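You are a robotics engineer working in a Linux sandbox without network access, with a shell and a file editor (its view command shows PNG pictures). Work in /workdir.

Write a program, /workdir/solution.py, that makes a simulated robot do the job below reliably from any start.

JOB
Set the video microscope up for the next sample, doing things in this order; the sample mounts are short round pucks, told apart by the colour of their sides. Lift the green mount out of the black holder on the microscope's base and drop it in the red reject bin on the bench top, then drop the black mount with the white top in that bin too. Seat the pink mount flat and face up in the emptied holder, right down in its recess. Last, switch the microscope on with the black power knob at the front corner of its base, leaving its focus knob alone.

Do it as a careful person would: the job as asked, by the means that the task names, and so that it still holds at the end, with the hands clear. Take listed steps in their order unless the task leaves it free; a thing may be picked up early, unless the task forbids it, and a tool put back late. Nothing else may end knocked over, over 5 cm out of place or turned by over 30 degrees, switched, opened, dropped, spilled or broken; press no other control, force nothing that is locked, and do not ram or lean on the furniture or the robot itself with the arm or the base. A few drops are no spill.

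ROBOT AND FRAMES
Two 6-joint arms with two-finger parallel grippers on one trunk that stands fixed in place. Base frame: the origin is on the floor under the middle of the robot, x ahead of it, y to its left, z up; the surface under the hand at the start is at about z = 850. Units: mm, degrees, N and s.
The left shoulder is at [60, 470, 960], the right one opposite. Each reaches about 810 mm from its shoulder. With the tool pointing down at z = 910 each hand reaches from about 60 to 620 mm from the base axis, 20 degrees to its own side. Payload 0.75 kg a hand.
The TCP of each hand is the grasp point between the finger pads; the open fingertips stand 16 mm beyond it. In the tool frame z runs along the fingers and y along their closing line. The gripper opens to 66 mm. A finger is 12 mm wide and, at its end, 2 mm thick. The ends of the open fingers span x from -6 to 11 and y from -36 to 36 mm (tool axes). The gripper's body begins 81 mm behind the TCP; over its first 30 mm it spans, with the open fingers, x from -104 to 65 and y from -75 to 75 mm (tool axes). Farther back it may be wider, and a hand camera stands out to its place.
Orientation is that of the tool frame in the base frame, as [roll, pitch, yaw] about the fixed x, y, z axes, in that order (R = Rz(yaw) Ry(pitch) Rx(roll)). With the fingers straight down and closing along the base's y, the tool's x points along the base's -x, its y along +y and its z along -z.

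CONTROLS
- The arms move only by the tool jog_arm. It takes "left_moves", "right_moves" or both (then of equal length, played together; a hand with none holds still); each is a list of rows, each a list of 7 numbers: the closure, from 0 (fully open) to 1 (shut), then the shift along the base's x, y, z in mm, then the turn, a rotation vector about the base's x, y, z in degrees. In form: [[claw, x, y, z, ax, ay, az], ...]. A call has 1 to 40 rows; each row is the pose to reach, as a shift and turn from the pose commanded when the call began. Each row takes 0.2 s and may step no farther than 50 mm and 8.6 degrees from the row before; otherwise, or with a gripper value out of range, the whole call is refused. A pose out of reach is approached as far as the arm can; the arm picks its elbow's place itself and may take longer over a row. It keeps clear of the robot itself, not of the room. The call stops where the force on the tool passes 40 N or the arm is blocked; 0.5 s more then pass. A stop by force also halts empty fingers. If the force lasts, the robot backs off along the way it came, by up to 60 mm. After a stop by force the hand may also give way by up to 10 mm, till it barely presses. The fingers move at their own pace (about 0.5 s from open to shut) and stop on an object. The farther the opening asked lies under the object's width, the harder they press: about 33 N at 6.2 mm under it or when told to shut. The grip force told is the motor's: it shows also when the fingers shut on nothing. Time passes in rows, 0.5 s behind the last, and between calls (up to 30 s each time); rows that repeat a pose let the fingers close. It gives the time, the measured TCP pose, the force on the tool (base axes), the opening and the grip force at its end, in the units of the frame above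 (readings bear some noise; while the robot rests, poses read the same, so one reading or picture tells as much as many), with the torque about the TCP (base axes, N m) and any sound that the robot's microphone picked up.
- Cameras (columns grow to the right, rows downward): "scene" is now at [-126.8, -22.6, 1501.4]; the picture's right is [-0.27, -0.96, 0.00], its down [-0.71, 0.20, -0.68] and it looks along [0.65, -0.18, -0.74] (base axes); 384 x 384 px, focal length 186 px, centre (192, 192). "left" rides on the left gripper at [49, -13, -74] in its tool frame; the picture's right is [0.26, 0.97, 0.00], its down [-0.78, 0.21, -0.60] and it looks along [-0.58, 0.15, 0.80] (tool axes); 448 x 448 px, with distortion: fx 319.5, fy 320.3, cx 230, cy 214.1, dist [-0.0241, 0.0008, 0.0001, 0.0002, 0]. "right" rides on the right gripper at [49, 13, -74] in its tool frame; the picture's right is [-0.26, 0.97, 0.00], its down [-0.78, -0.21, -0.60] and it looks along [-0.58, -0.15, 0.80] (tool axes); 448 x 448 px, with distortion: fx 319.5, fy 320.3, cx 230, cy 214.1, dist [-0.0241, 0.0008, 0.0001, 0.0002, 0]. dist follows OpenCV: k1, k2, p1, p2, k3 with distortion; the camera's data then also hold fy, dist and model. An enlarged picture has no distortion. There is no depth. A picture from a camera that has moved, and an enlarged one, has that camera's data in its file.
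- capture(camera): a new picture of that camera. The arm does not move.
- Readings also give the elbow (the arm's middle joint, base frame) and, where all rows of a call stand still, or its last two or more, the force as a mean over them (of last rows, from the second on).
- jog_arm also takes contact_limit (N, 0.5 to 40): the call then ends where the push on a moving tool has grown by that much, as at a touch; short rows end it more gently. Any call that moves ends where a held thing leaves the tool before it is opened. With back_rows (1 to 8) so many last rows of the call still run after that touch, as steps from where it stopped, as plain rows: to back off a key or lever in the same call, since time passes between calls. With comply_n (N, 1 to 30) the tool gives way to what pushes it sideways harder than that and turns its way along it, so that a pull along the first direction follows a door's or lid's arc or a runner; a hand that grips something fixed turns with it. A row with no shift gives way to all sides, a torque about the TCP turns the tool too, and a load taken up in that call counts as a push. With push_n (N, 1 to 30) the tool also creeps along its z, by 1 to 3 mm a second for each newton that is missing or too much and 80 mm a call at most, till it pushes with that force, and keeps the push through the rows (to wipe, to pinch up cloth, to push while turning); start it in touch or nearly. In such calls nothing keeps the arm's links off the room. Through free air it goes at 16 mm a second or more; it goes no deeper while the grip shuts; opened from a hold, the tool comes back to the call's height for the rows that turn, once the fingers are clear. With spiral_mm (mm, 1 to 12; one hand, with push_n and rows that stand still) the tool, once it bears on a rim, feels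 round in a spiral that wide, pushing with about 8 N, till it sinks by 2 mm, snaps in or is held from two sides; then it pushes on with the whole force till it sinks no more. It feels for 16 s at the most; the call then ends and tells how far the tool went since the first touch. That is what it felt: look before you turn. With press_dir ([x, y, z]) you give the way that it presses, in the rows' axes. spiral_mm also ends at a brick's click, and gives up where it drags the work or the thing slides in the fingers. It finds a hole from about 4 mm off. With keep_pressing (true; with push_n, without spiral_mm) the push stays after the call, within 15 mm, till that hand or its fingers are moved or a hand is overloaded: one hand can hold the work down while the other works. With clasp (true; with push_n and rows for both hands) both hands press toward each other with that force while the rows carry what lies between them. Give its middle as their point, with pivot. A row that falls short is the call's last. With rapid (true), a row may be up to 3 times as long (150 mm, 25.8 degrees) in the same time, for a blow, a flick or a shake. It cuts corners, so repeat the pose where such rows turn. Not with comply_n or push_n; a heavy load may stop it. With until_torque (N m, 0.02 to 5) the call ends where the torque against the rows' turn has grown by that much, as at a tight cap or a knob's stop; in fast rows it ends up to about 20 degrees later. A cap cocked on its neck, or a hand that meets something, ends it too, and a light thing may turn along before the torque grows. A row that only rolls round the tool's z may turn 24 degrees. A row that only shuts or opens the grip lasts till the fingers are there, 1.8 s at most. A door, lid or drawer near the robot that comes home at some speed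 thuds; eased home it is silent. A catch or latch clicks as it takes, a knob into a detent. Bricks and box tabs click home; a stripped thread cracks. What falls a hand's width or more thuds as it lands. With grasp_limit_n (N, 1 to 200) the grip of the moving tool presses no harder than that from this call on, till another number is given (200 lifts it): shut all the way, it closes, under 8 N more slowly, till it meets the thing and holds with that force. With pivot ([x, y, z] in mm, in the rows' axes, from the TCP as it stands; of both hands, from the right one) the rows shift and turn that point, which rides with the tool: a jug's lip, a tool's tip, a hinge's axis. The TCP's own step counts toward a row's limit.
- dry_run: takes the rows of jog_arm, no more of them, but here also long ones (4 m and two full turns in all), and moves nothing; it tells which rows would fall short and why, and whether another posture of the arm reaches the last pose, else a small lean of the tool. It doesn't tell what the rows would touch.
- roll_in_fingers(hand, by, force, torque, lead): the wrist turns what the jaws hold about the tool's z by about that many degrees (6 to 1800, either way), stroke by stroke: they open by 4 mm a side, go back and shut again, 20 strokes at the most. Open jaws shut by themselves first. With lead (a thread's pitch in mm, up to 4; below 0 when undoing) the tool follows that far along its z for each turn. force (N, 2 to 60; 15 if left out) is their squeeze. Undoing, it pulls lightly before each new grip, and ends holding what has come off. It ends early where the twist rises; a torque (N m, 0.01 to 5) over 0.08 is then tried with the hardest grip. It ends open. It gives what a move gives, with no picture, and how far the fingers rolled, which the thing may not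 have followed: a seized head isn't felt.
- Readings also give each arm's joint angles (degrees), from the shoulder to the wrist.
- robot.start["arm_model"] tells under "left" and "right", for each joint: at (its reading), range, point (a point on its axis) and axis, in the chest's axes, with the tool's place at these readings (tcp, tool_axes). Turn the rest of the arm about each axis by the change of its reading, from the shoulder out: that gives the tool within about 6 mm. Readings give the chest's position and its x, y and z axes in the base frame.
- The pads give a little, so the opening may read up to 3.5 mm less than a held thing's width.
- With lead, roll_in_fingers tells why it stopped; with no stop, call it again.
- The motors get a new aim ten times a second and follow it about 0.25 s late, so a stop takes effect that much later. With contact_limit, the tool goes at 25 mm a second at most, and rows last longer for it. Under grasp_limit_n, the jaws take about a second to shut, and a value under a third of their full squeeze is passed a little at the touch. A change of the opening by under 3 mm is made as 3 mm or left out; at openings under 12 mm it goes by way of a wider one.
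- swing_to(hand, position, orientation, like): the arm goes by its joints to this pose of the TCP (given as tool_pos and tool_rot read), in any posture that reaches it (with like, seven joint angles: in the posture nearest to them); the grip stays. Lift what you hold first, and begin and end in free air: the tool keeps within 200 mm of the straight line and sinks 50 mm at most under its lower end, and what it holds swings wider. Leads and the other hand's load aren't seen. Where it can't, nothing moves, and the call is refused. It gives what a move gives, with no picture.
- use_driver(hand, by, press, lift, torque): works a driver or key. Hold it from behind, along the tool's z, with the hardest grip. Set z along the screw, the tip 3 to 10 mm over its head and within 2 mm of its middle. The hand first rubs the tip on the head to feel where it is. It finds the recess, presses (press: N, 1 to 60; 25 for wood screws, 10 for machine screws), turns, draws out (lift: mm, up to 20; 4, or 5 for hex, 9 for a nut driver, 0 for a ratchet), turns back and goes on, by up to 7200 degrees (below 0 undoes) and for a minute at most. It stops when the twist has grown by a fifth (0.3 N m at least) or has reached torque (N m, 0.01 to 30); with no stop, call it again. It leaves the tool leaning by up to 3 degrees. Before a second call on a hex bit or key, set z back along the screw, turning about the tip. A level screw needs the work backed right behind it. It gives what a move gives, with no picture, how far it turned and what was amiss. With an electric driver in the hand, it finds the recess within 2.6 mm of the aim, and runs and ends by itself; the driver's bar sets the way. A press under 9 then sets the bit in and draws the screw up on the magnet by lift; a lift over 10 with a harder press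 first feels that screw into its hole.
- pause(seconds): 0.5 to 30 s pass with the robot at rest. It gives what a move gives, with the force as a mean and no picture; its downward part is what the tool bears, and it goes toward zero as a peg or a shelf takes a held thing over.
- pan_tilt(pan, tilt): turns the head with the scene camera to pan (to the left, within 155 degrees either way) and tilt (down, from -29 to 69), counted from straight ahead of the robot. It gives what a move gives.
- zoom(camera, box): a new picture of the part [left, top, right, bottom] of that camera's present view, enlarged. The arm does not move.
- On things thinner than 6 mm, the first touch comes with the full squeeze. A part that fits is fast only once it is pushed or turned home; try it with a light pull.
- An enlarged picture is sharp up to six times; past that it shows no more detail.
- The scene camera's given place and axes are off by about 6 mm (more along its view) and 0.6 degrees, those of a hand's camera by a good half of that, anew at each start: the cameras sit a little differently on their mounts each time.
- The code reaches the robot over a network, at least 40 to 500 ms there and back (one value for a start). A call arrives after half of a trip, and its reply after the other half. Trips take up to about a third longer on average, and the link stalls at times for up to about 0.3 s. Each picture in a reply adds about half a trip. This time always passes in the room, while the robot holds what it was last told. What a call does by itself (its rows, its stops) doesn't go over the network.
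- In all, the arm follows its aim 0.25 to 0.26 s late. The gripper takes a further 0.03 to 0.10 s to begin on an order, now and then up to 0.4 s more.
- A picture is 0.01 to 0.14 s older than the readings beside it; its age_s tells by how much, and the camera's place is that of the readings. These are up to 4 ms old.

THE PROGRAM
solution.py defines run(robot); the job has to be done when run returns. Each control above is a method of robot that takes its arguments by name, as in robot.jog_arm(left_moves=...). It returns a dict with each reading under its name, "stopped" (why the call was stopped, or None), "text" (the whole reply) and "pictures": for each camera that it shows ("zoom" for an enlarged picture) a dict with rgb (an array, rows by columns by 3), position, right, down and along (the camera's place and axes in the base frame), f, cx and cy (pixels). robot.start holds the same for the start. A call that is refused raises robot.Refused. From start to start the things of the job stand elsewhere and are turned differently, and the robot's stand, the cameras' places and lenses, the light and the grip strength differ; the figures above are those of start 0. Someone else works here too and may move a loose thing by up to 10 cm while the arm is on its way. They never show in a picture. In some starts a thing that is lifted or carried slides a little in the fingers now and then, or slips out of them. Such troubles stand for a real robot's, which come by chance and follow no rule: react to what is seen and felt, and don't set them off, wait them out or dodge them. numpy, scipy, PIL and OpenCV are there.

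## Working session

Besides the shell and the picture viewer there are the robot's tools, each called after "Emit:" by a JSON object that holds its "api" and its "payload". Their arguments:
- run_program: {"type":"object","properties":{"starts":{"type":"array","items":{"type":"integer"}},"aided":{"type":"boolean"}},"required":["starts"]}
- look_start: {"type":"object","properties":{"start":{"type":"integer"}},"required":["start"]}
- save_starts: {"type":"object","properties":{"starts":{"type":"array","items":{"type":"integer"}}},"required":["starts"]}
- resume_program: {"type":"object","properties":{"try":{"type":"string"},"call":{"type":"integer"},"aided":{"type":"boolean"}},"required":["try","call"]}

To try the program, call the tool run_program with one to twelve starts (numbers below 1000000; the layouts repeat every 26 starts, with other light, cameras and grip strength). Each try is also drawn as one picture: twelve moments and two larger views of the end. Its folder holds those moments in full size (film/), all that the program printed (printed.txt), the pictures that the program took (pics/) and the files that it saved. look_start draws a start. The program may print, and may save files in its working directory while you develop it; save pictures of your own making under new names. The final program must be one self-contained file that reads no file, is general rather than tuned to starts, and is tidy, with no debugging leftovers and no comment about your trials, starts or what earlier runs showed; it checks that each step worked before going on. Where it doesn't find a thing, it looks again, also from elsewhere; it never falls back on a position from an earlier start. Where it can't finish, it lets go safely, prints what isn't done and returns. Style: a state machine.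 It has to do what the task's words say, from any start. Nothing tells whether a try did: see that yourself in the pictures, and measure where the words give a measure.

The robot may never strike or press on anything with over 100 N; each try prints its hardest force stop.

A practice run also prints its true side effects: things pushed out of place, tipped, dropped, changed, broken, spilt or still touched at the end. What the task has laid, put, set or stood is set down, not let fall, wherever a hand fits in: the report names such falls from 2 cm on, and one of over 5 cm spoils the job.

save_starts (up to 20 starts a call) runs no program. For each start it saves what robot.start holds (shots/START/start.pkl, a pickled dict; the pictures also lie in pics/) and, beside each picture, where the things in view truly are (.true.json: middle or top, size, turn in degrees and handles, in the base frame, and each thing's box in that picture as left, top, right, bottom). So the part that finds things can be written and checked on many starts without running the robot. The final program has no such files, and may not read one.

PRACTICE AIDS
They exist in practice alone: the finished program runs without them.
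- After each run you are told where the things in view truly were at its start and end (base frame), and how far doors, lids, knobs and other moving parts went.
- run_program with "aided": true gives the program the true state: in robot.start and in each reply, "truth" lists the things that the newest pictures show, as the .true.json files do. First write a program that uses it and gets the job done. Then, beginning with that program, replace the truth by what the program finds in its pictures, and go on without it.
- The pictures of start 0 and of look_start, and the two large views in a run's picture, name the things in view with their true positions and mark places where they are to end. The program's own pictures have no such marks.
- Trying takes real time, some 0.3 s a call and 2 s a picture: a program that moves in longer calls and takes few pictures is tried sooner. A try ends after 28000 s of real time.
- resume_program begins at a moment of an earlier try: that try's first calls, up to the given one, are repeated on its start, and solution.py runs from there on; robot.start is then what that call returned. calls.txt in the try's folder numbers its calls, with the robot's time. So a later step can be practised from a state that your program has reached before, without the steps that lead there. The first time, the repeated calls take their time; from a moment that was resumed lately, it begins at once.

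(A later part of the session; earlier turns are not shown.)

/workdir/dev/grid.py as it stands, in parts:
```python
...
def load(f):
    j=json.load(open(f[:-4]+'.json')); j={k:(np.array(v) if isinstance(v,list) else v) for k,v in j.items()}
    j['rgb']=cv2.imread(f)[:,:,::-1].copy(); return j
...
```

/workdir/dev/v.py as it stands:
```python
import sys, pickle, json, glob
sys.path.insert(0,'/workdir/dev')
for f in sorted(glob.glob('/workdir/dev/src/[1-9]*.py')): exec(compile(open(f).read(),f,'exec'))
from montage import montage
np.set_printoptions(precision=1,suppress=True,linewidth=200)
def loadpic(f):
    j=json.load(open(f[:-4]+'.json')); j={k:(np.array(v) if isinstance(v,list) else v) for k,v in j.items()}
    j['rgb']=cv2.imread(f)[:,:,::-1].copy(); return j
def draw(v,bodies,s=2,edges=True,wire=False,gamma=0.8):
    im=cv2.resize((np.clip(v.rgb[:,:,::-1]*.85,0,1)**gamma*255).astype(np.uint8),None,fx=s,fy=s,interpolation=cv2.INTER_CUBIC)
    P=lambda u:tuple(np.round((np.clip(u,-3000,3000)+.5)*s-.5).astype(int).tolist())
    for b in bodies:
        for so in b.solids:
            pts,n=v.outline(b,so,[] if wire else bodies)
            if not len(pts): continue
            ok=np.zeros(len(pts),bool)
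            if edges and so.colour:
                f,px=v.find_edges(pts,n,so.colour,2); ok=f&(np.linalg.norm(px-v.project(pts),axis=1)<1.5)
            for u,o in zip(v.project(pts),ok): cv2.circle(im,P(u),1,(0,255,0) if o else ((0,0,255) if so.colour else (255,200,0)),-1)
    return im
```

```bash
cd /workdir/dev; wc -l src/*; cat src/10_geom.py src/20_models.py
```

```text
  134 src/10_geom.py
  114 src/20_models.py
  247 src/30_vision.py
  222 src/40_arm.py
  717 total
import cv2
import numpy as np
from scipy.spatial import ConvexHull
from scipy.spatial.transform import Rotation

# ------------------------------------------------------------------------------------------
# Poses: 4 x 4 matrices, in mm; angles are in degrees
# ------------------------------------------------------------------------------------------

UP = np.array([0.0, 0.0, 1.0])


def turn(vector):
    return Rotation.from_rotvec(np.asarray(vector, float), degrees=True).as_matrix()


def turn_of(matrix):
    return Rotation.from_matrix(matrix).as_rotvec(degrees=True)


def rot_z(angle):
    c, s = np.cos(np.radians(angle)), np.sin(np.radians(angle))
    return np.array([[c, -s, 0], [s, c, 0], [0, 0, 1.0]])


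def rot_y(angle):
    c, s = np.cos(np.radians(angle)), np.sin(np.radians(angle))
    return np.array([[c, 0, s], [0, 1.0, 0], [-s, 0, c]])


def pose(place=(0, 0, 0), axes=None):
    result = np.eye(4)
    result[:3, 3] = place
    if axes is not None:
        result[:3, :3] = axes
    return result


def inverse(a):
    return pose(-a[:3, :3].T @ a[:3, 3], a[:3, :3].T)


def apply(a, points):
    return np.asarray(points, float) @ a[:3, :3].T + a[:3, 3]


def shifted(a, shift):
    return pose(a[:3, 3] + shift, a[:3, :3])


def nudged(a, step):
    """The pose shifted by step[:3] and turned about its own origin by step[3:]."""
    return pose(a[:3, 3] + step[:3], turn(step[3:]) @ a[:3, :3])


def step_between(a, b):
    return np.r_[b[:3, 3] - a[:3, 3], turn_of(b[:3, :3] @ a[:3, :3].T)]


def norm(vector):
    return float(np.linalg.norm(vector))


def bearing(vector):
    return float(np.degrees(np.arctan2(vector[1], vector[0])))


def angle_between(a, b):
    return float(np.degrees(np.arccos(np.clip(np.dot(a, b) / norm(a) / norm(b), -1, 1))))


def wrapped(angle):
    return (angle + 180) % 360 - 180


def spread(*sigmas):
    return np.diag(np.square(np.array(sigmas, float)) + 1e-8)


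class Solid:
    """A convex piece of a thing. colour names the test that its pixels pass, if there is one."""

    def __init__(self, corners, colour=None, name=""):
        self.corners = np.array(corners, float)
        self.planes = np.unique(ConvexHull(self.corners).equations.round(6), axis=0)
        self.middle = self.corners.mean(axis=0)
        self.radius = np.linalg.norm(self.corners - self.middle, axis=1).max()
        self.colour = colour
        self.name = name

    def entry(self, eye, rays, margin=0.0):
        """How many times its length each ray goes before it enters the solid grown by margin."""
        result = np.full(len(rays), np.inf)
        off_axis = np.linalg.norm(np.cross(self.middle - eye, rays), axis=1)
        near = off_axis < (self.radius + 2 * abs(margin)) * np.linalg.norm(rays, axis=1)
        if near.any():
            height = self.planes[:, :3] @ eye + self.planes[:, 3] - margin
            slope = rays[near] @ self.planes[:, :3].T
            slope[slope == 0] = 1e-9
            enter = np.where(slope < 0, -height / slope, 0).max(axis=1)
            leave = np.where(slope > 0, -height / slope, np.inf).min(axis=1)
            result[near] = np.where(enter < leave, enter, np.inf)
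        return result

    def distance(self, points):
        """A lower bound of the distance of each point, below zero inside."""
        return (points @ self.planes[:, :3].T + self.planes[:, 3]).max(axis=1)


def box(xs, ys, zs):
    return [(x, y, z) for x in xs for y in ys for z in zs]


def cylinder(radius, zs, x=0.0, y=0.0, sides=36):
    angles = np.arange(sides) * 2 * np.pi / sides
    return [(x + radius * np.cos(a), y + radius * np.sin(a), z) for a in angles for z in zs]


class Body:
    """A rigid thing: its solids and its pose in the base frame."""

    def __init__(self, solids, at):
        self.solids = solids
        self.at = at

    @property
    def place(self):
        return self.at[:3, 3]

    @property
    def yaw(self):
        return bearing(self.at[:3, 0])


# ------------------------------------------------------------------------------------------
# Shapes of the things of the job and of the hand
# ------------------------------------------------------------------------------------------

BENCH_Z = 850.0
MOUNT_RADIUS, MOUNT_HEIGHT = 19.0, 25.0

# The microscope's frame has its origin on the bench under the holder, x toward its back.
BASE_TOP, RECESS_FLOOR, HOLDER_TOP, RECESS_HALF = 35.0, 41.0, 44.7, 22.0
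BASE_XS, BASE_YS = (-143, 222), (-219, 115)
POWER_KNOB = (-100.0, 70.0, BASE_TOP)
CAPTURE_BUTTON = (-100.0, -170.0, 43.0)
KNOB_OFF, KNOB_ON = 45.0, -45.0
BAR_TOP = 23.5

BIN_HEIGHT = 100.0
BIN_XS, BIN_YS = (-104, 105), (-70, 70)


def knob_solids(at, name):
    return [Solid(apply(at, cylinder(16.2, (0, 7.2))), "black", name),
            Solid(apply(at, box((-15.8, 15.8), (-3.8, 3.8), (6, BAR_TOP))), "black", name + " bar")]


def microscope_solids():
    outer, inner, wall = (-29.2, 29.2), RECESS_HALF, (RECESS_FLOOR - 1, HOLDER_TOP)
    holder = [box(outer, outer, (BASE_TOP, RECESS_FLOOR))]
    for side in ((inner, outer[1]), (outer[0], -inner)):
        holder += [box(side, outer, wall), box(outer, side, wall)]
    return [Solid(corners, "black", "holder") for corners in holder] + [
        Solid(box(BASE_XS, BASE_YS, (0, BASE_TOP)), None, "base"),
        Solid(cylinder(34, (169, 189)), None, "ring light"),
        Solid(cylinder(21.6, (189, 345)), "black", "tube"),
        Solid(box((-26, 26), (-26, 26), (345, 400)), None, "head"),
        Solid(box((10, 175), (-25, 25), (200, 290)), None, "clamp"),
        Solid(cylinder(13, (BASE_TOP, 460), 150, sides=8), None, "post"),
        Solid(box((142.2, 151), (-248, -70.1), (99.3, 237.7)), "black", "monitor"),
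        Solid(box((149, 167), (-178.2, -139.9), (BASE_TOP, 140)), "black", "monitor"),
        Solid(cylinder(10.7, (38, 46), *CAPTURE_BUTTON[:2]), "blue", "button"),
        *knob_solids(pose((0, -120, BASE_TOP), rot_z(60)), "focus")]


def bin_solids():
    """An open parts bin; its low end is toward its own x."""
    (back, front), (right, left) = BIN_XS, BIN_YS
    profile = ((back, 0), (back, BIN_HEIGHT), (65, BIN_HEIGHT), (front, 55), (front, 0))
    pieces = [box(BIN_XS, BIN_YS, (0, 3)), box((back, back + 3), BIN_YS, (0, BIN_HEIGHT)),
              box((front - 3, front), BIN_YS, (0, 55))]
    for ys in ((right - 1, right + 3), (left - 3, left + 1)):
        pieces.append([(x, y, z) for x, z in profile for y in ys])
    return [Solid(corners, "red", "bin") for corners in pieces]


class Mount(Body):
    """A sample mount; its frame is at its middle, with z toward its face."""

    def __init__(self, colour, at):
        half = MOUNT_HEIGHT / 2
        if colour in ("green", "black"):
            solids = [Solid(cylinder(MOUNT_RADIUS, (-half, half - 2.2)), colour, colour),
                      Solid(cylinder(MOUNT_RADIUS - 0.3, (half - 2.2, half + 0.5)), "white", colour)]
        else:
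            solids = [Solid(cylinder(MOUNT_RADIUS, (-half, half)), colour, colour)]
        super().__init__(solids, at)
        self.colour = colour

    @property
    def axis(self):
        return self.at[:3, 2]

    @property
    def lying(self):
        return abs(self.axis[2]) < 0.5

    @property
    def depth(self):
        """How far its lowest point is below its middle."""
        upright = min(abs(self.axis[2]), 1.0)
        return MOUNT_HEIGHT / 2 * upright + MOUNT_RADIUS * np.sqrt(1 - upright ** 2)


def finger_solids(opening, colour=None):
    solids = []
    for side in (-1, 1):
        tip, waist, root = (box(xs, [side * (opening / 2 + y) for y in ys], (z,)) for xs, ys, z in (
            ((-1.8, 8.1), (0, 1.7), 16), ((-18.3, 16.9), (4.5, 23.4), -30), ((-30, 26), (5, 30), -60)))
        solids += [Solid(tip + waist, colour, "finger"), Solid(waist + root, None, "finger")]
    return solids


def skin(corners, gap):
    """Points over a solid given by eight corners in the order of box()."""
    grid = np.array(corners, float).reshape(2, 2, 2, 3)
    for axis in range(3):
        low, high = np.take(grid, 0, axis), np.take(grid, 1, axis)
        count = int(np.linalg.norm(high - low, axis=-1).max() // gap) + 2
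        grid = np.moveaxis(np.linspace(low, high, count), 0, axis)
    inner = np.zeros(grid.shape[:3], bool)
    inner[1:-1, 1:-1, 1:-1] = True
    return grid[~inner]


def hand_points(opening, camera):
    """Points over the whole hand, in the tool frame; camera is the hand camera's pose there."""
    block = pose((-82.5, 0, -104.7), rot_y(25))
    parts = [skin(solid.corners, 9) for solid in finger_solids(opening)]
    parts += [skin(box((-22, 22), (s * opening / 2, s * (opening / 2 + 26)), (-81, -60)), 14) for s in (-1, 1)]
    parts += [skin(box((-25, 28), (-75, 75), (-122, -81)), 14),
              skin(box((-32, 32), (-35, 35), (-235, -122)), 24),
              skin(apply(block, box((-21, 21), (-21, 21), (-23, 0))), 11),
              skin(apply(camera, box((-8, 8), (-8, 8), (-16, 0))), 9)]
    return np.vstack(parts)
```

```bash
cd /workdir/dev; cat src/30_vision.py
```

```text
# ------------------------------------------------------------------------------------------
# Seeing: colour tests, and fitting the outlines of solids to a picture
# ------------------------------------------------------------------------------------------

def has_colour(colour, rgb):
    """Tests white-balanced pixels (white is 1) for one of the colours of the job."""
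    r, g, b = rgb[..., 0], rgb[..., 1], rgb[..., 2]
    most, least = rgb.max(axis=-1), rgb.min(axis=-1)
    if colour == "black":
        return (most < 0.33) & (most - least < 0.07)
    if colour == "dark":
        return (most < 0.45) & (most - least < 0.08)
    if colour == "white":
        return (least > 0.72) & (most - least < 0.14)
    if colour == "green":
        return (g > 1.35 * r + 0.03) & (g > 1.15 * b + 0.02)
    if colour == "pink":
        return (r > 1.17 * g + 0.02) & (r < 2.6 * g) & (b > g + 0.12 * (r - g)) & (b < r) & (r > 0.3)
    if colour == "red":
        return (r > 2.8 * g + 0.02) & (r > 2.8 * b + 0.02) & (g < b + 0.1 * r + 0.02) & (r > 0.13)
    if colour == "blue":
        return (b > 1.7 * r + 0.05) & (b > 1.6 * g + 0.03)
    if colour == "brown":
        return (r > 1.1 * g) & (g > 1.08 * b)
    raise ValueError(colour)


class View(Body):
    """A picture with its camera; at is the camera's pose (right, down, along)."""

    def __init__(self, picture):
        axes = np.column_stack([picture["right"], picture["down"], picture["along"]])
        super().__init__([], pose(picture["position"], Rotation.from_matrix(axes).as_matrix()))
        self.focal = np.array([picture["f"], picture.get("fy", picture["f"])], float)
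        self.centre = np.array([picture["cx"], picture["cy"]], float) - 0.5
        self.dist = np.array(picture.get("dist", np.zeros(5)), float)
        rgb = np.asarray(picture["rgb"], np.float32)
        self.size = np.array(rgb.shape[1::-1])
        sample = rgb[::3, ::3].reshape(-1, 3)
        low, high = np.percentile(sample.min(axis=1), [86, 97])
        bright = sample[(sample.min(axis=1) >= low) & (sample.min(axis=1) <= high)]
        self.rgb = rgb / np.maximum(np.median(bright, axis=0), 1)
        self.riders = []    # bodies that move with the camera, posed in its frame

    def riding(self):
        return [Body(rider.solids, self.at @ rider.at) for rider in self.riders]

    def to_pixels(self, flat):
        k1, k2, p1, p2, k3 = self.dist
        x, y = flat[..., 0], flat[..., 1]
        rr = np.minimum(x * x + y * y, 4.0)
        radial = 1 + rr * (k1 + rr * (k2 + rr * k3))
        bent = np.stack([x * radial + 2 * p1 * x * y + p2 * (rr + 2 * x * x),
                         y * radial + 2 * p2 * x * y + p1 * (rr + 2 * y * y)], axis=-1)
        return bent * self.focal + self.centre

    def project(self, points):
        local = apply(inverse(self.at), points)
        return self.to_pixels(local[..., :2] / np.maximum(local[..., 2:], 1.0))

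    def shows(self, points, border=0):
        pixels = self.project(points)
        return np.all((pixels >= border) & (pixels <= self.size - 1 - border), axis=-1)

    def ray(self, pixels):
        pixels = np.asarray(pixels, float)
        flat = (pixels - self.centre) / self.focal
        for _ in range(4):
            flat = flat + (pixels - self.to_pixels(flat)) / self.focal
        direction = np.concatenate([flat, np.ones_like(flat[..., :1])], axis=-1) @ self.at[:3, :3].T
        return direction / np.linalg.norm(direction, axis=-1, keepdims=True)

    def on_level(self, pixel, z):
        """Where the ray through the pixel meets the height z; None if it never does."""
        direction = self.ray(pixel)
        length = (z - self.place[2]) / direction[2] if abs(direction[2]) > 1e-3 else -1
        return self.place + length * direction if length > 0 else None

    def scale(self, point):
        """Pixels per mm at that point."""
        return self.focal[0] / max(float((point - self.place) @ self.at[:3, 2]), 1.0)

    def colours_at(self, pixels):
        pixels = np.asarray(pixels, np.float32)
        return cv2.remap(self.rgb, pixels[..., 0], pixels[..., 1], cv2.INTER_LINEAR,
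                         borderMode=cv2.BORDER_REPLICATE)

    def patches(self, colour, least_area):
        """The connected patches of that colour, largest first, as arrays of pixels."""
        mask = has_colour(colour, cv2.GaussianBlur(self.rgb, (0, 0), 0.8)).astype(np.uint8)
        for rider in self.riding():
            for solid in rider.solids:
                hull = cv2.convexHull(self.project(apply(rider.at, solid.corners)).astype(np.int32))
                cv2.fillConvexPoly(mask, hull, 0)
                cv2.polylines(mask, [hull], True, 0, 8)
        mask = cv2.morphologyEx(mask, cv2.MORPH_OPEN, np.ones((3, 3), np.uint8))
        count, labels, stats, _ = cv2.connectedComponentsWithStats(mask)
        large = [i for i in range(1, count) if stats[i, cv2.CC_STAT_AREA] >= least_area]
        found = [np.argwhere(labels == i)[:, ::-1].astype(float) for i in large]
        return sorted(found, key=len, reverse=True)

    def outline(self, body, solid, bodies):
        """Points (base frame) along the visible outline of a solid, with outward picture normals."""
        corners = apply(body.at, solid.corners)
        local = apply(inverse(self.at), corners)
        nothing = np.zeros((0, 3)), np.zeros((0, 2))
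        if local[:, 2].min() < 8:
            return nothing
        flat = local[:, :2] / local[:, 2:] * self.focal[0]
        ring = cv2.convexHull(flat.astype(np.float32), returnPoints=False).ravel()
        start, end = ring, np.roll(ring, -1)
        sides = flat[end] - flat[start]
        lengths = np.linalg.norm(sides, axis=1) + 1e-9
        ends = np.cumsum(lengths)
        gap = max(np.clip(ends[-1] / 60, 2.5, 6.0), ends[-1] / 500)
        along = np.arange(gap / 2, ends[-1], gap)
        side = np.searchsorted(ends, along)
        part = 1 - (ends[side] - along) / lengths[side]
        near, far = local[start[side], 2], local[end[side], 2]
        part = part * near / (part * near + (1 - part) * far)
        points = corners[start[side]] + part[:, None] * (corners[end[side]] - corners[start[side]])
        normals = np.column_stack([sides[side, 1], -sides[side, 0]]) / lengths[side, None]
        keep = self.shows(points, border=4)
        beside = points + (normals @ self.at[:3, :2].T) * near[:, None] * 2.5 / self.focal[0]
        for other, margin in [(b, -0.3) for b in bodies] + [(b, 1.5) for b in self.riding()]:
            eye = apply(inverse(other.at), self.place)
            rays, past = (points - self.place) @ other.at[:3, :3], (beside - self.place) @ other.at[:3, :3]
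            for piece in other.solids:
                if piece is not solid and keep.any():
                    keep[keep] = piece.entry(eye, rays[keep], margin) >= 1
                    if piece.colour == solid.colour:
                        keep[keep] = np.isinf(piece.entry(eye, past[keep]))
        return points[keep], normals[keep]

    def likeness(self, body, bodies, ignore_dark=False):
        """How well the picture shows the body where it is posed, from 1 down, and which share of
        it is in sight. With ignore_dark, dark pixels count as an arm that hides it."""
        corners = self.project(np.vstack([apply(body.at, s.corners) for s in body.solids]))
        low, high = corners.min(axis=0), corners.max(axis=0)
        grid = np.linspace(low - 0.15 * (high - low), high + 0.15 * (high - low), 44)
        pixels = np.stack(np.meshgrid(grid[:, 0], grid[:, 1]), axis=-1)
        colours = self.colours_at(pixels).reshape(-1, 3)
        pixels = pixels.reshape(-1, 2)
        rays = self.ray(pixels)
        nearest, front = np.full(len(rays), np.inf), np.full(len(rays), "", object)
        covered, own = np.zeros(len(rays), bool), np.zeros(len(rays), bool)
        others = [(b, 0.0) for b in bodies if b is not body] + [(b, 1.0) for b in self.riding()]
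        for other, margin in [(body, 0.0)] + others:
            eye = apply(inverse(other.at), self.place)
            for piece in other.solids:
                depth = piece.entry(eye, rays @ other.at[:3, :3], margin)
                first = depth < nearest
                nearest[first], front[first], own[first] = depth[first], piece.colour, other is body
                covered |= first & (other is body)
        main = body.solids[0].colour
        open_view = np.all((pixels >= 0) & (pixels <= self.size - 1), axis=1)
        if ignore_dark:
            open_view &= ~has_colour("dark", colours) | (own & (front == "black"))
        seen = own & open_view
        right = sum((seen & (front == c) & has_colour(c, colours)).sum() * (1.0 if c == main else 0.4)
                    for c in set(front[own]) if c)
        total = (seen & (front == main)).sum() + 0.4 * (seen & (front != main)).sum()
        spill = (open_view & ~own & (front != main) & (front != None) & has_colour(main, colours)).sum()
        spill += (open_view & ~own & (front == None) & has_colour(main, colours)).sum() * (main != "black")
        return right / max(total + spill, 1), seen.sum() / max(covered.sum(), 1)

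    def find_edges(self, points, normals, colour, reach):
        """Along each normal, the nearest place where that colour ends: (found, pixels)."""
        pixels = self.project(points)
        offsets = np.arange(-reach - 3, reach + 3.25, 0.5)
        lines = pixels[:, None] + offsets[None, :, None] * normals[:, None]
        profile = self.colours_at(lines)
        inside = has_colour(colour, profile)
        count = len(offsets) - 12
        window = lambda values, i: values[:, i:i + count]
        leaves = (window(inside, 2) & window(inside, 3) & window(inside, 5)
                  & ~window(inside, 6) & ~window(inside, 9) & ~window(inside, 10))
        leaves &= np.linalg.norm(window(profile, 1) - window(profile, 11), axis=2) > 0.16
        leaves &= np.all((window(lines, 6) > 3) & (window(lines, 6) < self.size - 4), axis=2)
        first = np.where(leaves, np.abs(offsets[6:6 + count]), 1e6).argmin(axis=1)
        rows = np.arange(len(points))
        across = profile[rows[:, None], first[:, None] + np.arange(13)]
        inner, outer = across[:, :3].mean(axis=1), across[:, -3:].mean(axis=1)
        contrast = inner - outer
        share = np.einsum("nkc,nc->nk", across - outer[:, None], contrast)
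        share /= np.square(contrast).sum(axis=1, keepdims=True) + 1e-6
        edge = offsets[first] - 0.25 + 0.5 * np.clip(share, 0, 1).sum(axis=1)
        return leaves[rows, first], pixels + edge[:, None] * normals

    def fit(self, bodies, free, reaches=(10, 6, 3, 2), only=None):
        """Moves the bodies in free (body: covariance of its pose; the view may be one) until the
        outlines of the coloured solids lie on the edges in the picture. Returns the share of
        each solid's outline that matches, by name, and the covariances that remain."""
        order = list(free)
        priors = [body.at.copy() for body in order]
        belief = np.zeros((6 * len(order),) * 2)
        for i, body in enumerate(order):
            belief[6 * i:6 * i + 6, 6 * i:6 * i + 6] = np.linalg.inv(free[body])
        information, tally = belief, {}
        for reach in reaches:
            edges = []
            for body in bodies:
                for solid in body.solids:
                    if solid.colour and (only is None or solid.name in only):
                        points, normals = self.outline(body, solid, bodies)
                        if len(points):
                            found, pixels = self.find_edges(points, normals, solid.colour, reach)
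                            edges.append((body, solid, apply(inverse(body.at), points[found]),
                                          normals[found], pixels[found], len(points)))
            for _ in range(4):
                information, tally = belief.copy(), {}
                pull = belief @ np.concatenate([step_between(b.at, p) for b, p in zip(order, priors)]
                                               or [np.zeros(0)])
                for body, solid, local, normals, pixels, expected in edges:
                    points = apply(body.at, local)
                    miss = np.sum((pixels - self.project(points)) * normals, axis=1)
                    seen = apply(inverse(self.at), points)
                    slope = np.column_stack([normals, -np.sum(normals * seen[:, :2], axis=1) / seen[:, 2]])
                    slope = (slope * self.focal[0] / seen[:, 2:]) @ self.at[:3, :3].T
                    jacobian = np.zeros((len(points), len(pull)))
                    for i, other in enumerate(order):
                        if other is body or other is self:
                            lever = np.radians(np.cross(points - other.place, slope))
                            sign = -1 if other is self else 1
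                            jacobian[:, 6 * i:6 * i + 6] = sign * np.hstack([slope, lever])
                    weight = 0.5 / (1 + np.square(miss / (0.4 * reach))) ** 2
                    information += jacobian.T @ (jacobian * weight[:, None])
                    pull += jacobian.T @ (weight * miss)
                    close = np.abs(miss) < 1.0 + 0.35 * self.scale(body.place)
                    tally[solid.name] = tally.get(solid.name, 0) + np.array([close.sum(), expected])
                step = np.linalg.solve(information, pull)
                for i, body in enumerate(order):
                    body.at = nudged(body.at, step[6 * i:6 * i + 6])
        remaining = np.linalg.inv(information)
        return Match({name: hits / max(total, 12) for name, (hits, total) in tally.items()},
                     {body: remaining[6 * i:6 * i + 6, 6 * i:6 * i + 6] for i, body in enumerate(order)})


class Match:
    def __init__(self, shares, doubts):
        self.shares = shares
        self.doubts = doubts

    def __getitem__(self, name):
        return self.shares.get(name, 0.0)
```

```bash
cd /workdir/dev; cat src/40_arm.py
```

```text
# ------------------------------------------------------------------------------------------
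# One arm: kinematics, what its pictures tell of its true pose, and moves against its friction
# ------------------------------------------------------------------------------------------

UPPER_ARM, FOREARM, HAND = np.array([59.55, 0.0, 300.0]), 300.0, 199.8
JOINT_LOW = np.array([-120, -60, 8, -160, 12, -168.0])
JOINT_HIGH = np.array([120, 68, 165, 160, 122, 168.0])
FULL_OPENING = 66.0

# A joint trails its command: by SAG at the middle of a dead band that is SLACK wide each way.
SAG = np.array([0.0, -1.15, -0.4, 0.0, 0.0, 0.0])
SLACK = np.array([0.18, 1.0, 0.45, 0.28, 0.28, 0.25])
FINE = np.array([0.03, 0.04, 0.06, 0.2, 0.12, 0.3])

# The readings' errors: joint offsets, a shift of the whole arm, and a rest that fades as it moves.
OFFSET_SIGMAS, SHIFT_SIGMAS = (2.0, 0.7, 0.7, 3.5, 1.5, 2.0), (9.0, 9.0, 2.0)
REST_SIGMAS = (1.5, 1.5, 1.5, 0.4, 0.4, 0.4)


class Trouble(Exception):
    """A step did not work out; the job looks again and goes on from what it finds."""


class Arm:
    def __init__(self, robot, side):
        self.robot, self.side = robot, side
        self.sign = 1 if side == "right" else -1
        self.shoulder = np.array([60.0, -470.0 * self.sign, 960.0])
        self.error = np.zeros(15)
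        self.doubt = spread(*OFFSET_SIGMAS, *SHIFT_SIGMAS, *REST_SIGMAS)
        self.slack = SLACK.copy()
        self.lead = np.zeros(6)     # where each joint's command lies in its dead band
        self.joints = None
        self.read(robot.start)
        self.joints_at_look = self.joints
        self.camera = inverse(self.forward(self.joints)) @ View(robot.start["pictures"][side]).at
        self.claw = 1 - min(self.opening / FULL_OPENING, 1.0)
        self.held = None            # the Mount in the fingers, posed in the tool frame

    # Kinematics

    def links(self, joints):
        """The elbow, the wrist and the tool's axes."""
        s = self.sign
        axes = rot_z(s * joints[0]) @ rot_y(joints[1])
        elbow = self.shoulder + axes @ UPPER_ARM
        axes = axes @ rot_y(joints[2])
        wrist = elbow + FOREARM * axes[:, 2]
        return elbow, wrist, axes @ rot_z(s * joints[3]) @ rot_y(joints[4]) @ rot_z(s * joints[5])

    def forward(self, joints):
        _, wrist, axes = self.links(joints)
        return pose(wrist + HAND * axes[:, 2], axes)

    def stretch(self, at):
        return norm(at[:3, 3] - HAND * at[:3, 2] - self.shoulder)

    def solve(self, at):
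        """The joint angles for a tool pose, elbow up and wrist bent forward; None if too far."""
        wrist = at[:3, 3] - HAND * at[:3, 2] - self.shoulder
        upper = norm(UPPER_ARM)
        cosine = (wrist @ wrist - upper ** 2 - FOREARM ** 2) / (2 * upper * FOREARM)
        if abs(cosine) >= 1:
            return None
        bend, crank = np.arccos(cosine), np.arctan2(UPPER_ARM[0], UPPER_ARM[2])
        shoulder = np.degrees(np.arctan2(norm(wrist[:2]), wrist[2]) - crank
                              - np.arctan2(FOREARM * np.sin(bend), upper + FOREARM * cosine))
        elbow = np.degrees(bend + crank)
        rest = (rot_z(bearing(wrist)) @ rot_y(shoulder + elbow)).T @ at[:3, :3]
        return np.array([self.sign * bearing(wrist), shoulder, elbow, self.sign * bearing(rest[:, 2]),
                         angle_between(rest[:, 2], UP), self.sign * bearing((-rest[2, 0], rest[2, 1]))])

    def true_pose(self, joints, error=None):
        error = self.error if error is None else error
        return nudged(self.forward(joints + error[:6]), error[9:] + np.r_[error[6:9], 0, 0, 0])

    def joints_for(self, at):
        """The readings at which the tool truly has that pose; None where the arm should not go."""
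        joints = self.solve(nudged(at, -self.error[9:] - np.r_[self.error[6:9], 0, 0, 0]))
        if joints is None:
            return None
        joints = joints - self.error[:6]
        return joints if np.all((joints > JOINT_LOW) & (joints < JOINT_HIGH)) else None

    @property
    def at(self):
        return self.true_pose(self.joints)

    # Readings and pictures

    def read(self, reply):
        axes = Rotation.from_euler("xyz", reply[self.side + "_tool_rot"], degrees=True).as_matrix()
        told = np.delete(np.array(reply[self.side + "_joint angles"], float), 2)
        joints = self.solve(pose(reply[self.side + "_tool_pos"], axes))
        if joints is None or np.abs(joints - told).max() > 2:
            joints = told
        self.joints = joints
        self.opening = float(reply[self.side + "_gripper_width"])

    def rest(self, seconds=0.5):
        before = self.joints
        self.read(self.robot.pause(seconds=seconds))
        self.lead = np.clip(self.lead - (self.joints - before), -self.slack, self.slack)

    def take_view(self):
        """A picture of the hand camera, posed where the camera is believed to be."""
        self.rest()
        view = View(self.robot.capture(camera=self.side)["pictures"][self.side])
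        keep = np.exp(-np.sqrt((norm(self.joints - self.joints_at_look) + 0.3) / 60))
        fade = np.r_[np.ones(9), np.full(6, keep)]
        self.error = self.error * fade
        self.doubt = self.doubt * np.outer(fade, fade)
        self.doubt[9:, 9:] += (1 - keep ** 2) * spread(*REST_SIGMAS)
        self.joints_at_look = self.joints
        view.at = self.at @ self.camera
        view.riders = [Body(finger_solids(self.opening), inverse(self.camera))]
        return view

    def camera_slopes(self):
        base = self.at @ self.camera
        return np.column_stack([step_between(base, self.true_pose(self.joints, self.error + step) @ self.camera)
                                for step in 0.01 * np.eye(15)]) / 0.01

    def camera_doubt(self):
        slopes = self.camera_slopes()
        return slopes @ self.doubt @ slopes.T

    def learn(self, camera_at, remaining):
        """Takes in the camera's pose as fitted to a picture, with the covariance that remains."""
        slopes, before = self.camera_slopes(), self.camera_doubt()
        gain = self.doubt @ slopes.T @ np.linalg.inv(before)
        for _ in range(2):
            self.error = self.error + gain @ step_between(self.at @ self.camera, camera_at)
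        self.doubt = self.doubt - gain @ (before - remaining) @ gain.T

    # Moves

    def line(self, start, goal, gap=10.0):
        """Joint angles along a straight move of the tool; None if it leaves the arm's range."""
        step = step_between(start, goal)
        count = int(max(norm(step[:3]) / gap, norm(step[3:]) / 4)) + 1
        path = [self.joints_for(nudged(start, step * (i + 1) / count)) for i in range(count)]
        if any(joints is None for joints in path):
            return None
        return None if count > 1 and np.abs(np.diff(path, axis=0)).max() > 30 else path

    def timed(self, path, speed):
        """The path cut into rows of at most speed mm, easing in and out."""
        path = np.array([self.joints, *path])
        poses = [self.forward(joints) for joints in path]
        steps = [step_between(a, b) for a, b in zip(poses, poses[1:])]
        lengths = [max(norm(s[:3]), 5 * norm(s[3:]), 4 * np.abs(d).max(), 1e-6)
                   for s, d in zip(steps, np.diff(path, axis=0))]
        marks = np.r_[0, np.cumsum(lengths)]
        rows, done = [], 0.0
        while done < marks[-1]:
            done = min(done + min(speed, 5 + done, 2.5 + 0.45 * (marks[-1] - done)), marks[-1])
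            rows.append(np.array([np.interp(done, marks, column) for column in path.T]))
        return rows

    def follow(self, path, speed=30.0, **limits):
        """Runs along a path of joint angles, each joint's command leading it through its friction.
        Returns why the robot stopped short, or None."""
        rows = self.timed(path, speed)
        while rows:
            start, lead_before = self.joints, self.lead
            aim, lead, heading = start.copy(), self.lead.copy(), np.zeros(6)
            origin = last = self.forward(start + lead + SAG)
            moves = []
            while rows and len(moves) < 36:
                going = np.abs(rows[0] - aim) > FINE
                heading[going] = np.sign(rows[0] - aim)[going]
                aim[going] = rows.pop(0)[going]
                lead[going] = (heading * self.slack)[going]
                step = step_between(last, self.forward(aim + lead + SAG))
                pieces = int(max(norm(step[:3]) / 46, norm(step[3:]) / 8)) + 1
                for i in range(pieces):
                    row = step_between(origin, nudged(last, step * (i + 1) / pieces))
                    moves.append([float(value) for value in (self.claw, *row)])
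                last = nudged(last, step)
            reply = self.robot.jog_arm(**{self.side + "_moves": moves + moves[-1:]}, **limits)
            self.read(reply)
            if reply["stopped"]:
                self.lead = np.zeros(6)
                return reply["stopped"]
            self.note_friction(start, lead_before, aim + lead, heading)
        return None

    def note_friction(self, start, lead_before, command, heading):
        """Keeps track of the dead bands from how each joint answered its command."""
        trailing = command - self.joints
        moved = (self.joints - start) * heading > FINE
        crossed = moved & (lead_before * heading < 0) & (np.abs(self.joints - start) < 6)
        stuck = ~moved & (trailing * heading > self.slack)
        extra = (trailing * heading - self.slack) / 2
        self.slack = np.clip(self.slack + np.where(crossed | stuck, 0.6 * extra, 0), 0.4 * SLACK, 1.8 * SLACK)
        self.lead = np.where(moved, heading * self.slack, np.clip(trailing, -self.slack, self.slack))

    def run(self, path, speed=30.0):
        if path is None:
            raise Trouble(f"the {self.side} arm cannot reach there")
        stopped = self.follow(path, speed)
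        if self.held and self.opening < MOUNT_HEIGHT - 6:
            colour, self.held = self.held.colour, None
            raise Trouble(f"the {colour} mount slipped out of the fingers")
        if stopped:
            raise Trouble(f"the {self.side} arm was stopped: {stopped}")

    def go(self, goal, speed=12.0, tolerance=3.0, tries=3):
        """A straight move, made good until the tool is within tolerance of the goal."""
        for _ in range(tries):
            self.run(self.line(self.at, goal), speed)
            if norm(self.at[:3, 3] - goal[:3, 3]) < tolerance:
                return

    def set_opening(self, opening):
        self.claw = float(1 - opening / FULL_OPENING)
        before = self.joints
        self.read(self.robot.jog_arm(**{self.side + "_moves": [[self.claw, 0, 0, 0, 0, 0, 0]] * 4}))
        self.lead = np.clip(self.lead - (self.joints - before), -self.slack, self.slack)
```

View /workdir/start0/pics/000_scene.png

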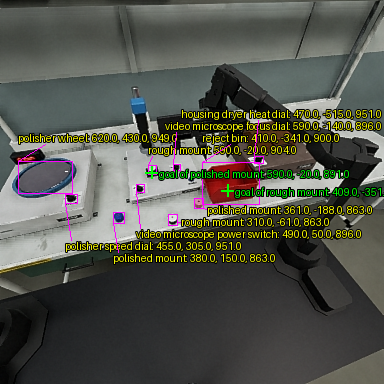

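```bash
cd /workdir; ls runs/007_start6 runs/007_start6/pics runs/007_start6/film; cat dev/t5.py; cat dev/montage.py; python3 -c "
import json
for t in json.load(open('shots/6/pics/000_scene.true.json')) if isinstance(json.load(open('shots/6/pics/000_scene.true.json')),list) else [json.load(open('shots/6/pics/000_scene.true.json'))]: print(t)
"; cat solution.py | head -120
```

```text
runs/007_start6:
calls.txt
data.pkl
film
film.png
pics
printed.txt
solution.py

runs/007_start6/film:
00_0s.png
01_7s.png
02_12s.png
03_19s.png
04_24s.png
05_29s.png
06_29s.png
07_35s.png
08_41s.png
09_47s.png
10_52s.png
11_52s.png

runs/007_start6/pics:
000_left.json
000_left.png
000_right.json
000_right.png
000_scene.json
000_scene.png
003_zoom.json
003_zoom.png
004_zoom.json
004_zoom.png
005_zoom.json
005_zoom.png
006_zoom.json
006_zoom.png
007_zoom.json
007_zoom.png
011_left.json
011_left.png
013_left.json
013_left.png
016_left.json
016_left.png
018_left.json
018_left.png
020_left.json
020_left.png
022_left.json
022_left.png
025_left.json
025_left.png
027_left.json
027_left.png
029_left.json
029_left.png
031_left.json
031_left.png
034_left.json
034_left.png
039_left.json
039_left.png
045_left.json
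045_left.png
051_left.json
051_left.png
056_left.json
056_left.png
062_left.json
062_left.png
068_left.json
068_left.png
exec(open('/workdir/dev/v.py').read())
import time
for s in (0,13,6):
    D=pickle.load(open(f'/workdir/runs/007_start{s}/data.pkl','rb'))
    class R: start=pickle.load(open(f'/workdir/shots/{s}/start.pkl','rb'))
    for h in ('left','right'):
        a=Arm(R,h); E=[]
        for p in D['pics']:
            if p['h']==h: E.append(step_between(a.camera,inverse(pose(p['p'],p['R']))@View(p['pic']).at))
        if E: print(s,h,np.mean(E,0).round(2).tolist(),np.std(E,0).round(2).tolist())
    for l in D['log'][:3]: print(a.solve(pose(l['p'],l['R'])) if l['h']=='right' else Arm(R,'left').solve(pose(l['p'],l['R'])),l['q'])
import cv2, numpy as np, sys
def montage(files, out, cols=4, scale=1.0, labels=None, crop=None):
    ims=[]
    for i,f in enumerate(files):
        im=cv2.imread(f) if isinstance(f,str) else f
        if crop: im=im[crop[1]:crop[3],crop[0]:crop[2]]
        im=cv2.resize(im,None,fx=scale,fy=scale,interpolation=cv2.INTER_CUBIC if scale>1 else cv2.INTER_AREA)
        if labels: cv2.putText(im,str(labels[i]),(4,16),0,0.55,(0,255,255),2)
        ims.append(im)
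    h=max(i.shape[0] for i in ims); w=max(i.shape[1] for i in ims)
    rows=(len(ims)+cols-1)//cols
    M=np.zeros((rows*h,cols*w,3),np.uint8)
    for i,im in enumerate(ims):
        M[i//cols*h:i//cols*h+im.shape[0], i%cols*w:i%cols*w+im.shape[1]]=im
    cv2.imwrite(out,M)
if __name__=='__main__':
    montage(sys.argv[4:],sys.argv[1],int(sys.argv[2]),float(sys.argv[3]),[f.split('/')[-1][:-4] for f in sys.argv[4:]])
{'time_s': 0.0, 'things': [{'name': 'rough mount', 'centre': [590.0, 180.0, 904.0], 'size': [37.0, 37.0, 26.0], 'yaw': 0.0, 'tilt': 0, 'foot_top_z': [891.0, 917.0], 'box': [168, 164, 177, 173]}, {'name': 'micrograph bench reject bin', 'top': [470.0, -180.0, 853.0], 'size': [130.0, 178.0], 'yaw': 90.0}, {'name': 'rough mount', 'centre': [403.0, 80.0, 863.0], 'size': [37.0, 37.0, 26.0], 'yaw': 93.0, 'tilt': 0, 'foot_top_z': [850.0, 876.0], 'box': [184, 201, 194, 212]}, {'name': 'polished mount', 'centre': [383.0, -42.0, 863.0], 'size': [37.0, 37.0, 26.0], 'yaw': -176.0, 'tilt': 0, 'foot_top_z': [850.0, 876.0], 'box': [213, 207, 223, 218]}, {'name': 'video microscope stage', 'top': [590.0, 180.0, 891.0], 'size': [44.0, 44.0], 'yaw': -90.0}, {'name': 'video microscope power switch', 'centre': [490.0, 250.0, 896.0], 'handles': [[490.0, 250.0, 904.0]], 'moves': 'turns', 'axis': [0.0, 0.0, -1.0], 'pivot': [490.0, 250.0, 885.0], 'now': 0.0, 'shut_open': [0.0, 90.0], 'box': [149, 179, 157, 187]}, {'name': 'polished mount', 'centre': [380.0, 350.0, 863.0], 'size': [37.0, 37.0, 26.0], 'yaw': 0.0, 'tilt': 0, 'foot_top_z': [850.0, 876.0], 'box': [119, 200, 130, 211]}, {'name': 'video microscope capture button', 'centre': [490.0, 10.0, 892.0], 'handles': [[490.0, 10.0, 898.0]], 'moves': 'slides', 'axis': [0.0, 0.0, -1.0], 'now': -0.0, 'shut_open': [0.0, 5.0]}, {'name': 'reject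 bin', 'centre': [480.0, -180.0, 900.0], 'size': [140.0, 210.0, 100.0], 'yaw': 90.0, 'tilt': 0, 'foot_top_z': [850.0, 950.0], 'box': [233, 172, 279, 220]}, {'name': 'housing dryer heat dial', 'centre': [470.0, -315.0, 951.0], 'handles': [[470.0, -315.0, 959.0]], 'moves': 'turns', 'axis': [0.0, 0.0, -1.0], 'pivot': [470.0, -315.0, 940.0], 'now': 0.0, 'shut_open': [0.0, 120.0], 'box': [286, 181, 297, 191]}, {'name': 'polisher speed dial', 'centre': [455.0, 505.0, 951.0], 'handles': [[455.0, 505.0, 959.0]], 'moves': 'turns', 'axis': [0.0, 0.0, -1.0], 'pivot': [455.0, 505.0, 940.0], 'now': 0.0, 'shut_open': [0.0, 120.0], 'box': [85, 171, 94, 180]}, {'name': 'video microscope focus dial', 'centre': [590.0, 60.0, 896.0], 'handles': [[590.0, 60.0, 904.0]], 'moves': 'turns', 'axis': [0.0, 0.0, -1.0], 'pivot': [590.0, 60.0, 885.0], 'now': 0.0, 'shut_open': [0.0, 120.0], 'box': [194, 167, 201, 175]}]}
import numpy as np
from scipy.spatial.transform import Rotation as Rot
def Rz(a): a=np.radians(a); c,s=np.cos(a),np.sin(a); return np.array([[c,-s,0],[s,c,0],[0,0,1.]])
def Ry(a): a=np.radians(a); c,s=np.cos(a),np.sin(a); return np.array([[c,0,s],[0,1,0],[-s,0,c]])
U=np.array([59.55,0,300]); F=300.; T=199.8
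def fk(h,q):
    s=1 if h=='right' else -1
    S=np.array([60,-470*s,960.])
    R=Rz(s*q[0])@Ry(q[1]); E=S+R@U
    R=R@Ry(q[2]); W=E+R[:,2]*F
    R=R@Rz(s*q[3])@Ry(q[4])@Rz(s*q[5])
    return W+T*R[:,2],R
def ik(h,p,R):
    s=1 if h=='right' else -1
    S=np.array([60,-470*s,960.])
    W=p-T*R[:,2]-S
    az=np.degrees(np.arctan2(W[1],W[0])); r=np.hypot(W[0],W[1]); d=np.linalg.norm(W); u=np.linalg.norm(U)
    c=(d*d-u*u-F*F)/(2*u*F)
    if abs(c)>1: return None,d
    b=np.degrees(np.arctan2(U[0],U[2])); e=np.degrees(np.arccos(c))
    q2=np.degrees(np.arctan2(r,W[2]))-np.degrees(np.arctan2(F*np.sin(np.radians(e)),u+F*c))-b
    q3=e+b
    M=(Rz(az)@Ry(q2+q3)).T@R
    q5=np.degrees(np.arccos(M[2,2])); q4=np.degrees(np.arctan2(M[1,2],M[0,2])); q6=np.degrees(np.arctan2(M[2,1],-M[2,0]))
    return np.array([s*az,q2,q3,s*q4,q5,s*q6]),d
def tool(az,th): return Rz(az)@Ry(180-th)
import pickle
class Arm:
    def __init__(s,robot,h):
        s.robot=robot; s.h=h; s.read(robot.start); s.cp=s.p.copy(); s.cR=s.R.copy(); s.claw=0.
    def read(s,r):
        s.r=r; h=s.h
        s.p=np.array(r[h+'_tool_pos']); s.R=Rot.from_euler('xyz',r[h+'_tool_rot'],degrees=True).as_matrix()
        s.q=np.delete(np.array(r[h+'_joint angles']),2); s.f=np.array(r[h+'_contact_force']); s.w=r[h+'_gripper_width']
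    def move(s,p,R=None,claw=None,step=30,astep=7,hold=0,**kw):
        R=s.cR if R is None else R
        if claw is not None: s.claw=claw
        d=np.array(p)-s.cp; w=Rot.from_matrix(R@s.cR.T).as_rotvec(degrees=True)
        n=int(max(1,np.ceil(np.linalg.norm(d)/step),np.ceil(np.linalg.norm(w)/astep)))
        n=min(n,40-hold)
        rows=[[s.claw,*(d*k/n),*(w*k/n)] for k in range(1,n+1)]
        rows+=[rows[-1]]*hold
        r=s.robot.jog_arm(**{s.h+'_moves':[[float(x) for x in row] for row in rows]},**kw)
        s.read(r); s.cp=np.array(p,float); s.cR=R
        if r['stopped']: print('STOP',r['stopped'])
        return r
    def swing(s,p,R):
        q,_=ik(s.h,np.array(p),R)
        r=s.robot.swing_to(hand=s.h,position=[float(x) for x in p],orientation=Rot.from_matrix(R).as_euler('xyz',degrees=True).tolist(),like=np.insert(q,2,0).tolist())
        s.read(r); s.cp=np.array(p,float); s.cR=R
        if r['stopped']: print('STOP',r['stopped'])
    def pause(s,t): s.read(s.robot.pause(seconds=t))
    def rep(s,tag):
        qc,_=ik(s.h,s.cp,s.cR)
        print(tag,s.r['t'],'err',s.p-s.cp,'rot',Rot.from_matrix(s.R@s.cR.T).as_rotvec(degrees=True),'dq',s.q-qc,'f',s.f,'q',s.q.round())
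np.set_printoptions(precision=1,suppress=True,linewidth=200)
def run(robot):
    T={t['name']:t for t in robot.start['truth']}
    H=np.array(T['video microscope stage']['top'])
    log=[]; pics=[]
    rng=np.random.default_rng(int(H[0]+H[1]))
    arms={h:Arm(robot,h) for h in ('left','right')}
    for h,s in (('left',1),('right',-1)):
        arms[h].swing([290,s*560,1180],tool(s*20,0))
    p=robot.start['pictures']['scene']
    for X,hh in ((H+[0,-60,80],48),(H+[-30,-40,0],32),(H+[-100,-340,0],36),(H+[-100,-600,50],48),(H+[-100,400,50],48)):
        d=X-p['position']; u=p['cx']+p['f']*(d@p['right'])/(d@p['along']); v=p['cy']+p['f']*(d@p['down'])/(d@p['along'])
        try: pics.append(dict(h='scene',pic=robot.zoom(camera='scene',box=[u-hh,v-hh,u+hh,v+hh])['pictures']['zoom']))
        except robot.Refused as e: print(e)
    for h,s in (('left',1),('right',-1)):
        a=arms[h]
        def mv(P,R,cap=False):
            q,d=ik(h,np.array(P,float),R)
            if q is None or d>592: return False
            a.move(P,R,hold=1)
            log.append(dict(h=h,cp=a.cp,cR=a.cR,p=a.p,R=a.R,q=a.q,f=a.f,m=a.r[h+'_torque'],t=a.r['t']))
            if cap: pics.append(dict(h=h,p=a.p,R=a.R,q=a.q,f=a.f,m=a.r[h+'_torque'],w=a.w,pic=robot.capture(camera=h)['pictures'][h]))
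            return True
        rad=np.degrees(np.arctan2(H[1]-470*s,H[0]-60))
        if np.hypot(H[1]-470*s,H[0]-60)>790: continue
        mv([H[0]-260,H[1]+s*200,1150],tool(rad,0))
        for dz,back,az,th in ((230,240,rad,0),(150,230,0,0),(150,230,rad,10),(120,220,rad+s*20,25),(130,220,rad+s*28,45),(100,200,rad+s*28,55),(90,130,rad+s*28,60),(65,100,rad+s*28,60),(90,130,rad+s*40,60),(90,130,rad+s*20,60),(120,200,rad+s*28,50)):
            P=H+[0,0,dz]-back*Rz(az)[:,0]
            mv(P,tool(az,th),True)
        P0=a.cp.copy(); R0=a.cR.copy(); P=P0.copy()
        for i in range(24):
            P=P0+np.clip(P-P0+rng.normal(size=3)*(12 if i%3 else 4),-25,25)
            mv(P,Rot.from_rotvec(rng.normal(size=3)*1.5,degrees=True).as_matrix()@R0,i%4==3)
        mv([H[0]-260,H[1]+s*200,1150],tool(rad,0))
        a.swing([290,s*560,1180],tool(s*20,0))
    pickle.dump(dict(H=H,log=log,pics=pics,truth=robot.start['truth']),open('data.pkl','wb'))
```

```bash
cd /workdir; python3 dev/montage.py dev/m.png 4 0.85 runs/007_start6/pics/00[3457]_zoom.png runs/007_start6/pics/0{11,13,16,18,20,22,25,27}_left.png; python3 -c "
import cv2; print(cv2.imread('/workdir/dev/m.png').shape)"; cat runs/007_start6/pics/003_zoom.json
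```

```text
(1143, 1524, 3)
{"position": [-122.7, 8.1, 1503.8], "right": [0.0953, -0.9954, 0.0], "down": [-0.7135, -0.0683, -0.6973], "along": [0.6941, 0.0665, -0.7168], "f": 794.2, "cx": 230.8, "cy": 322.0, "age_s": 0.122}
```

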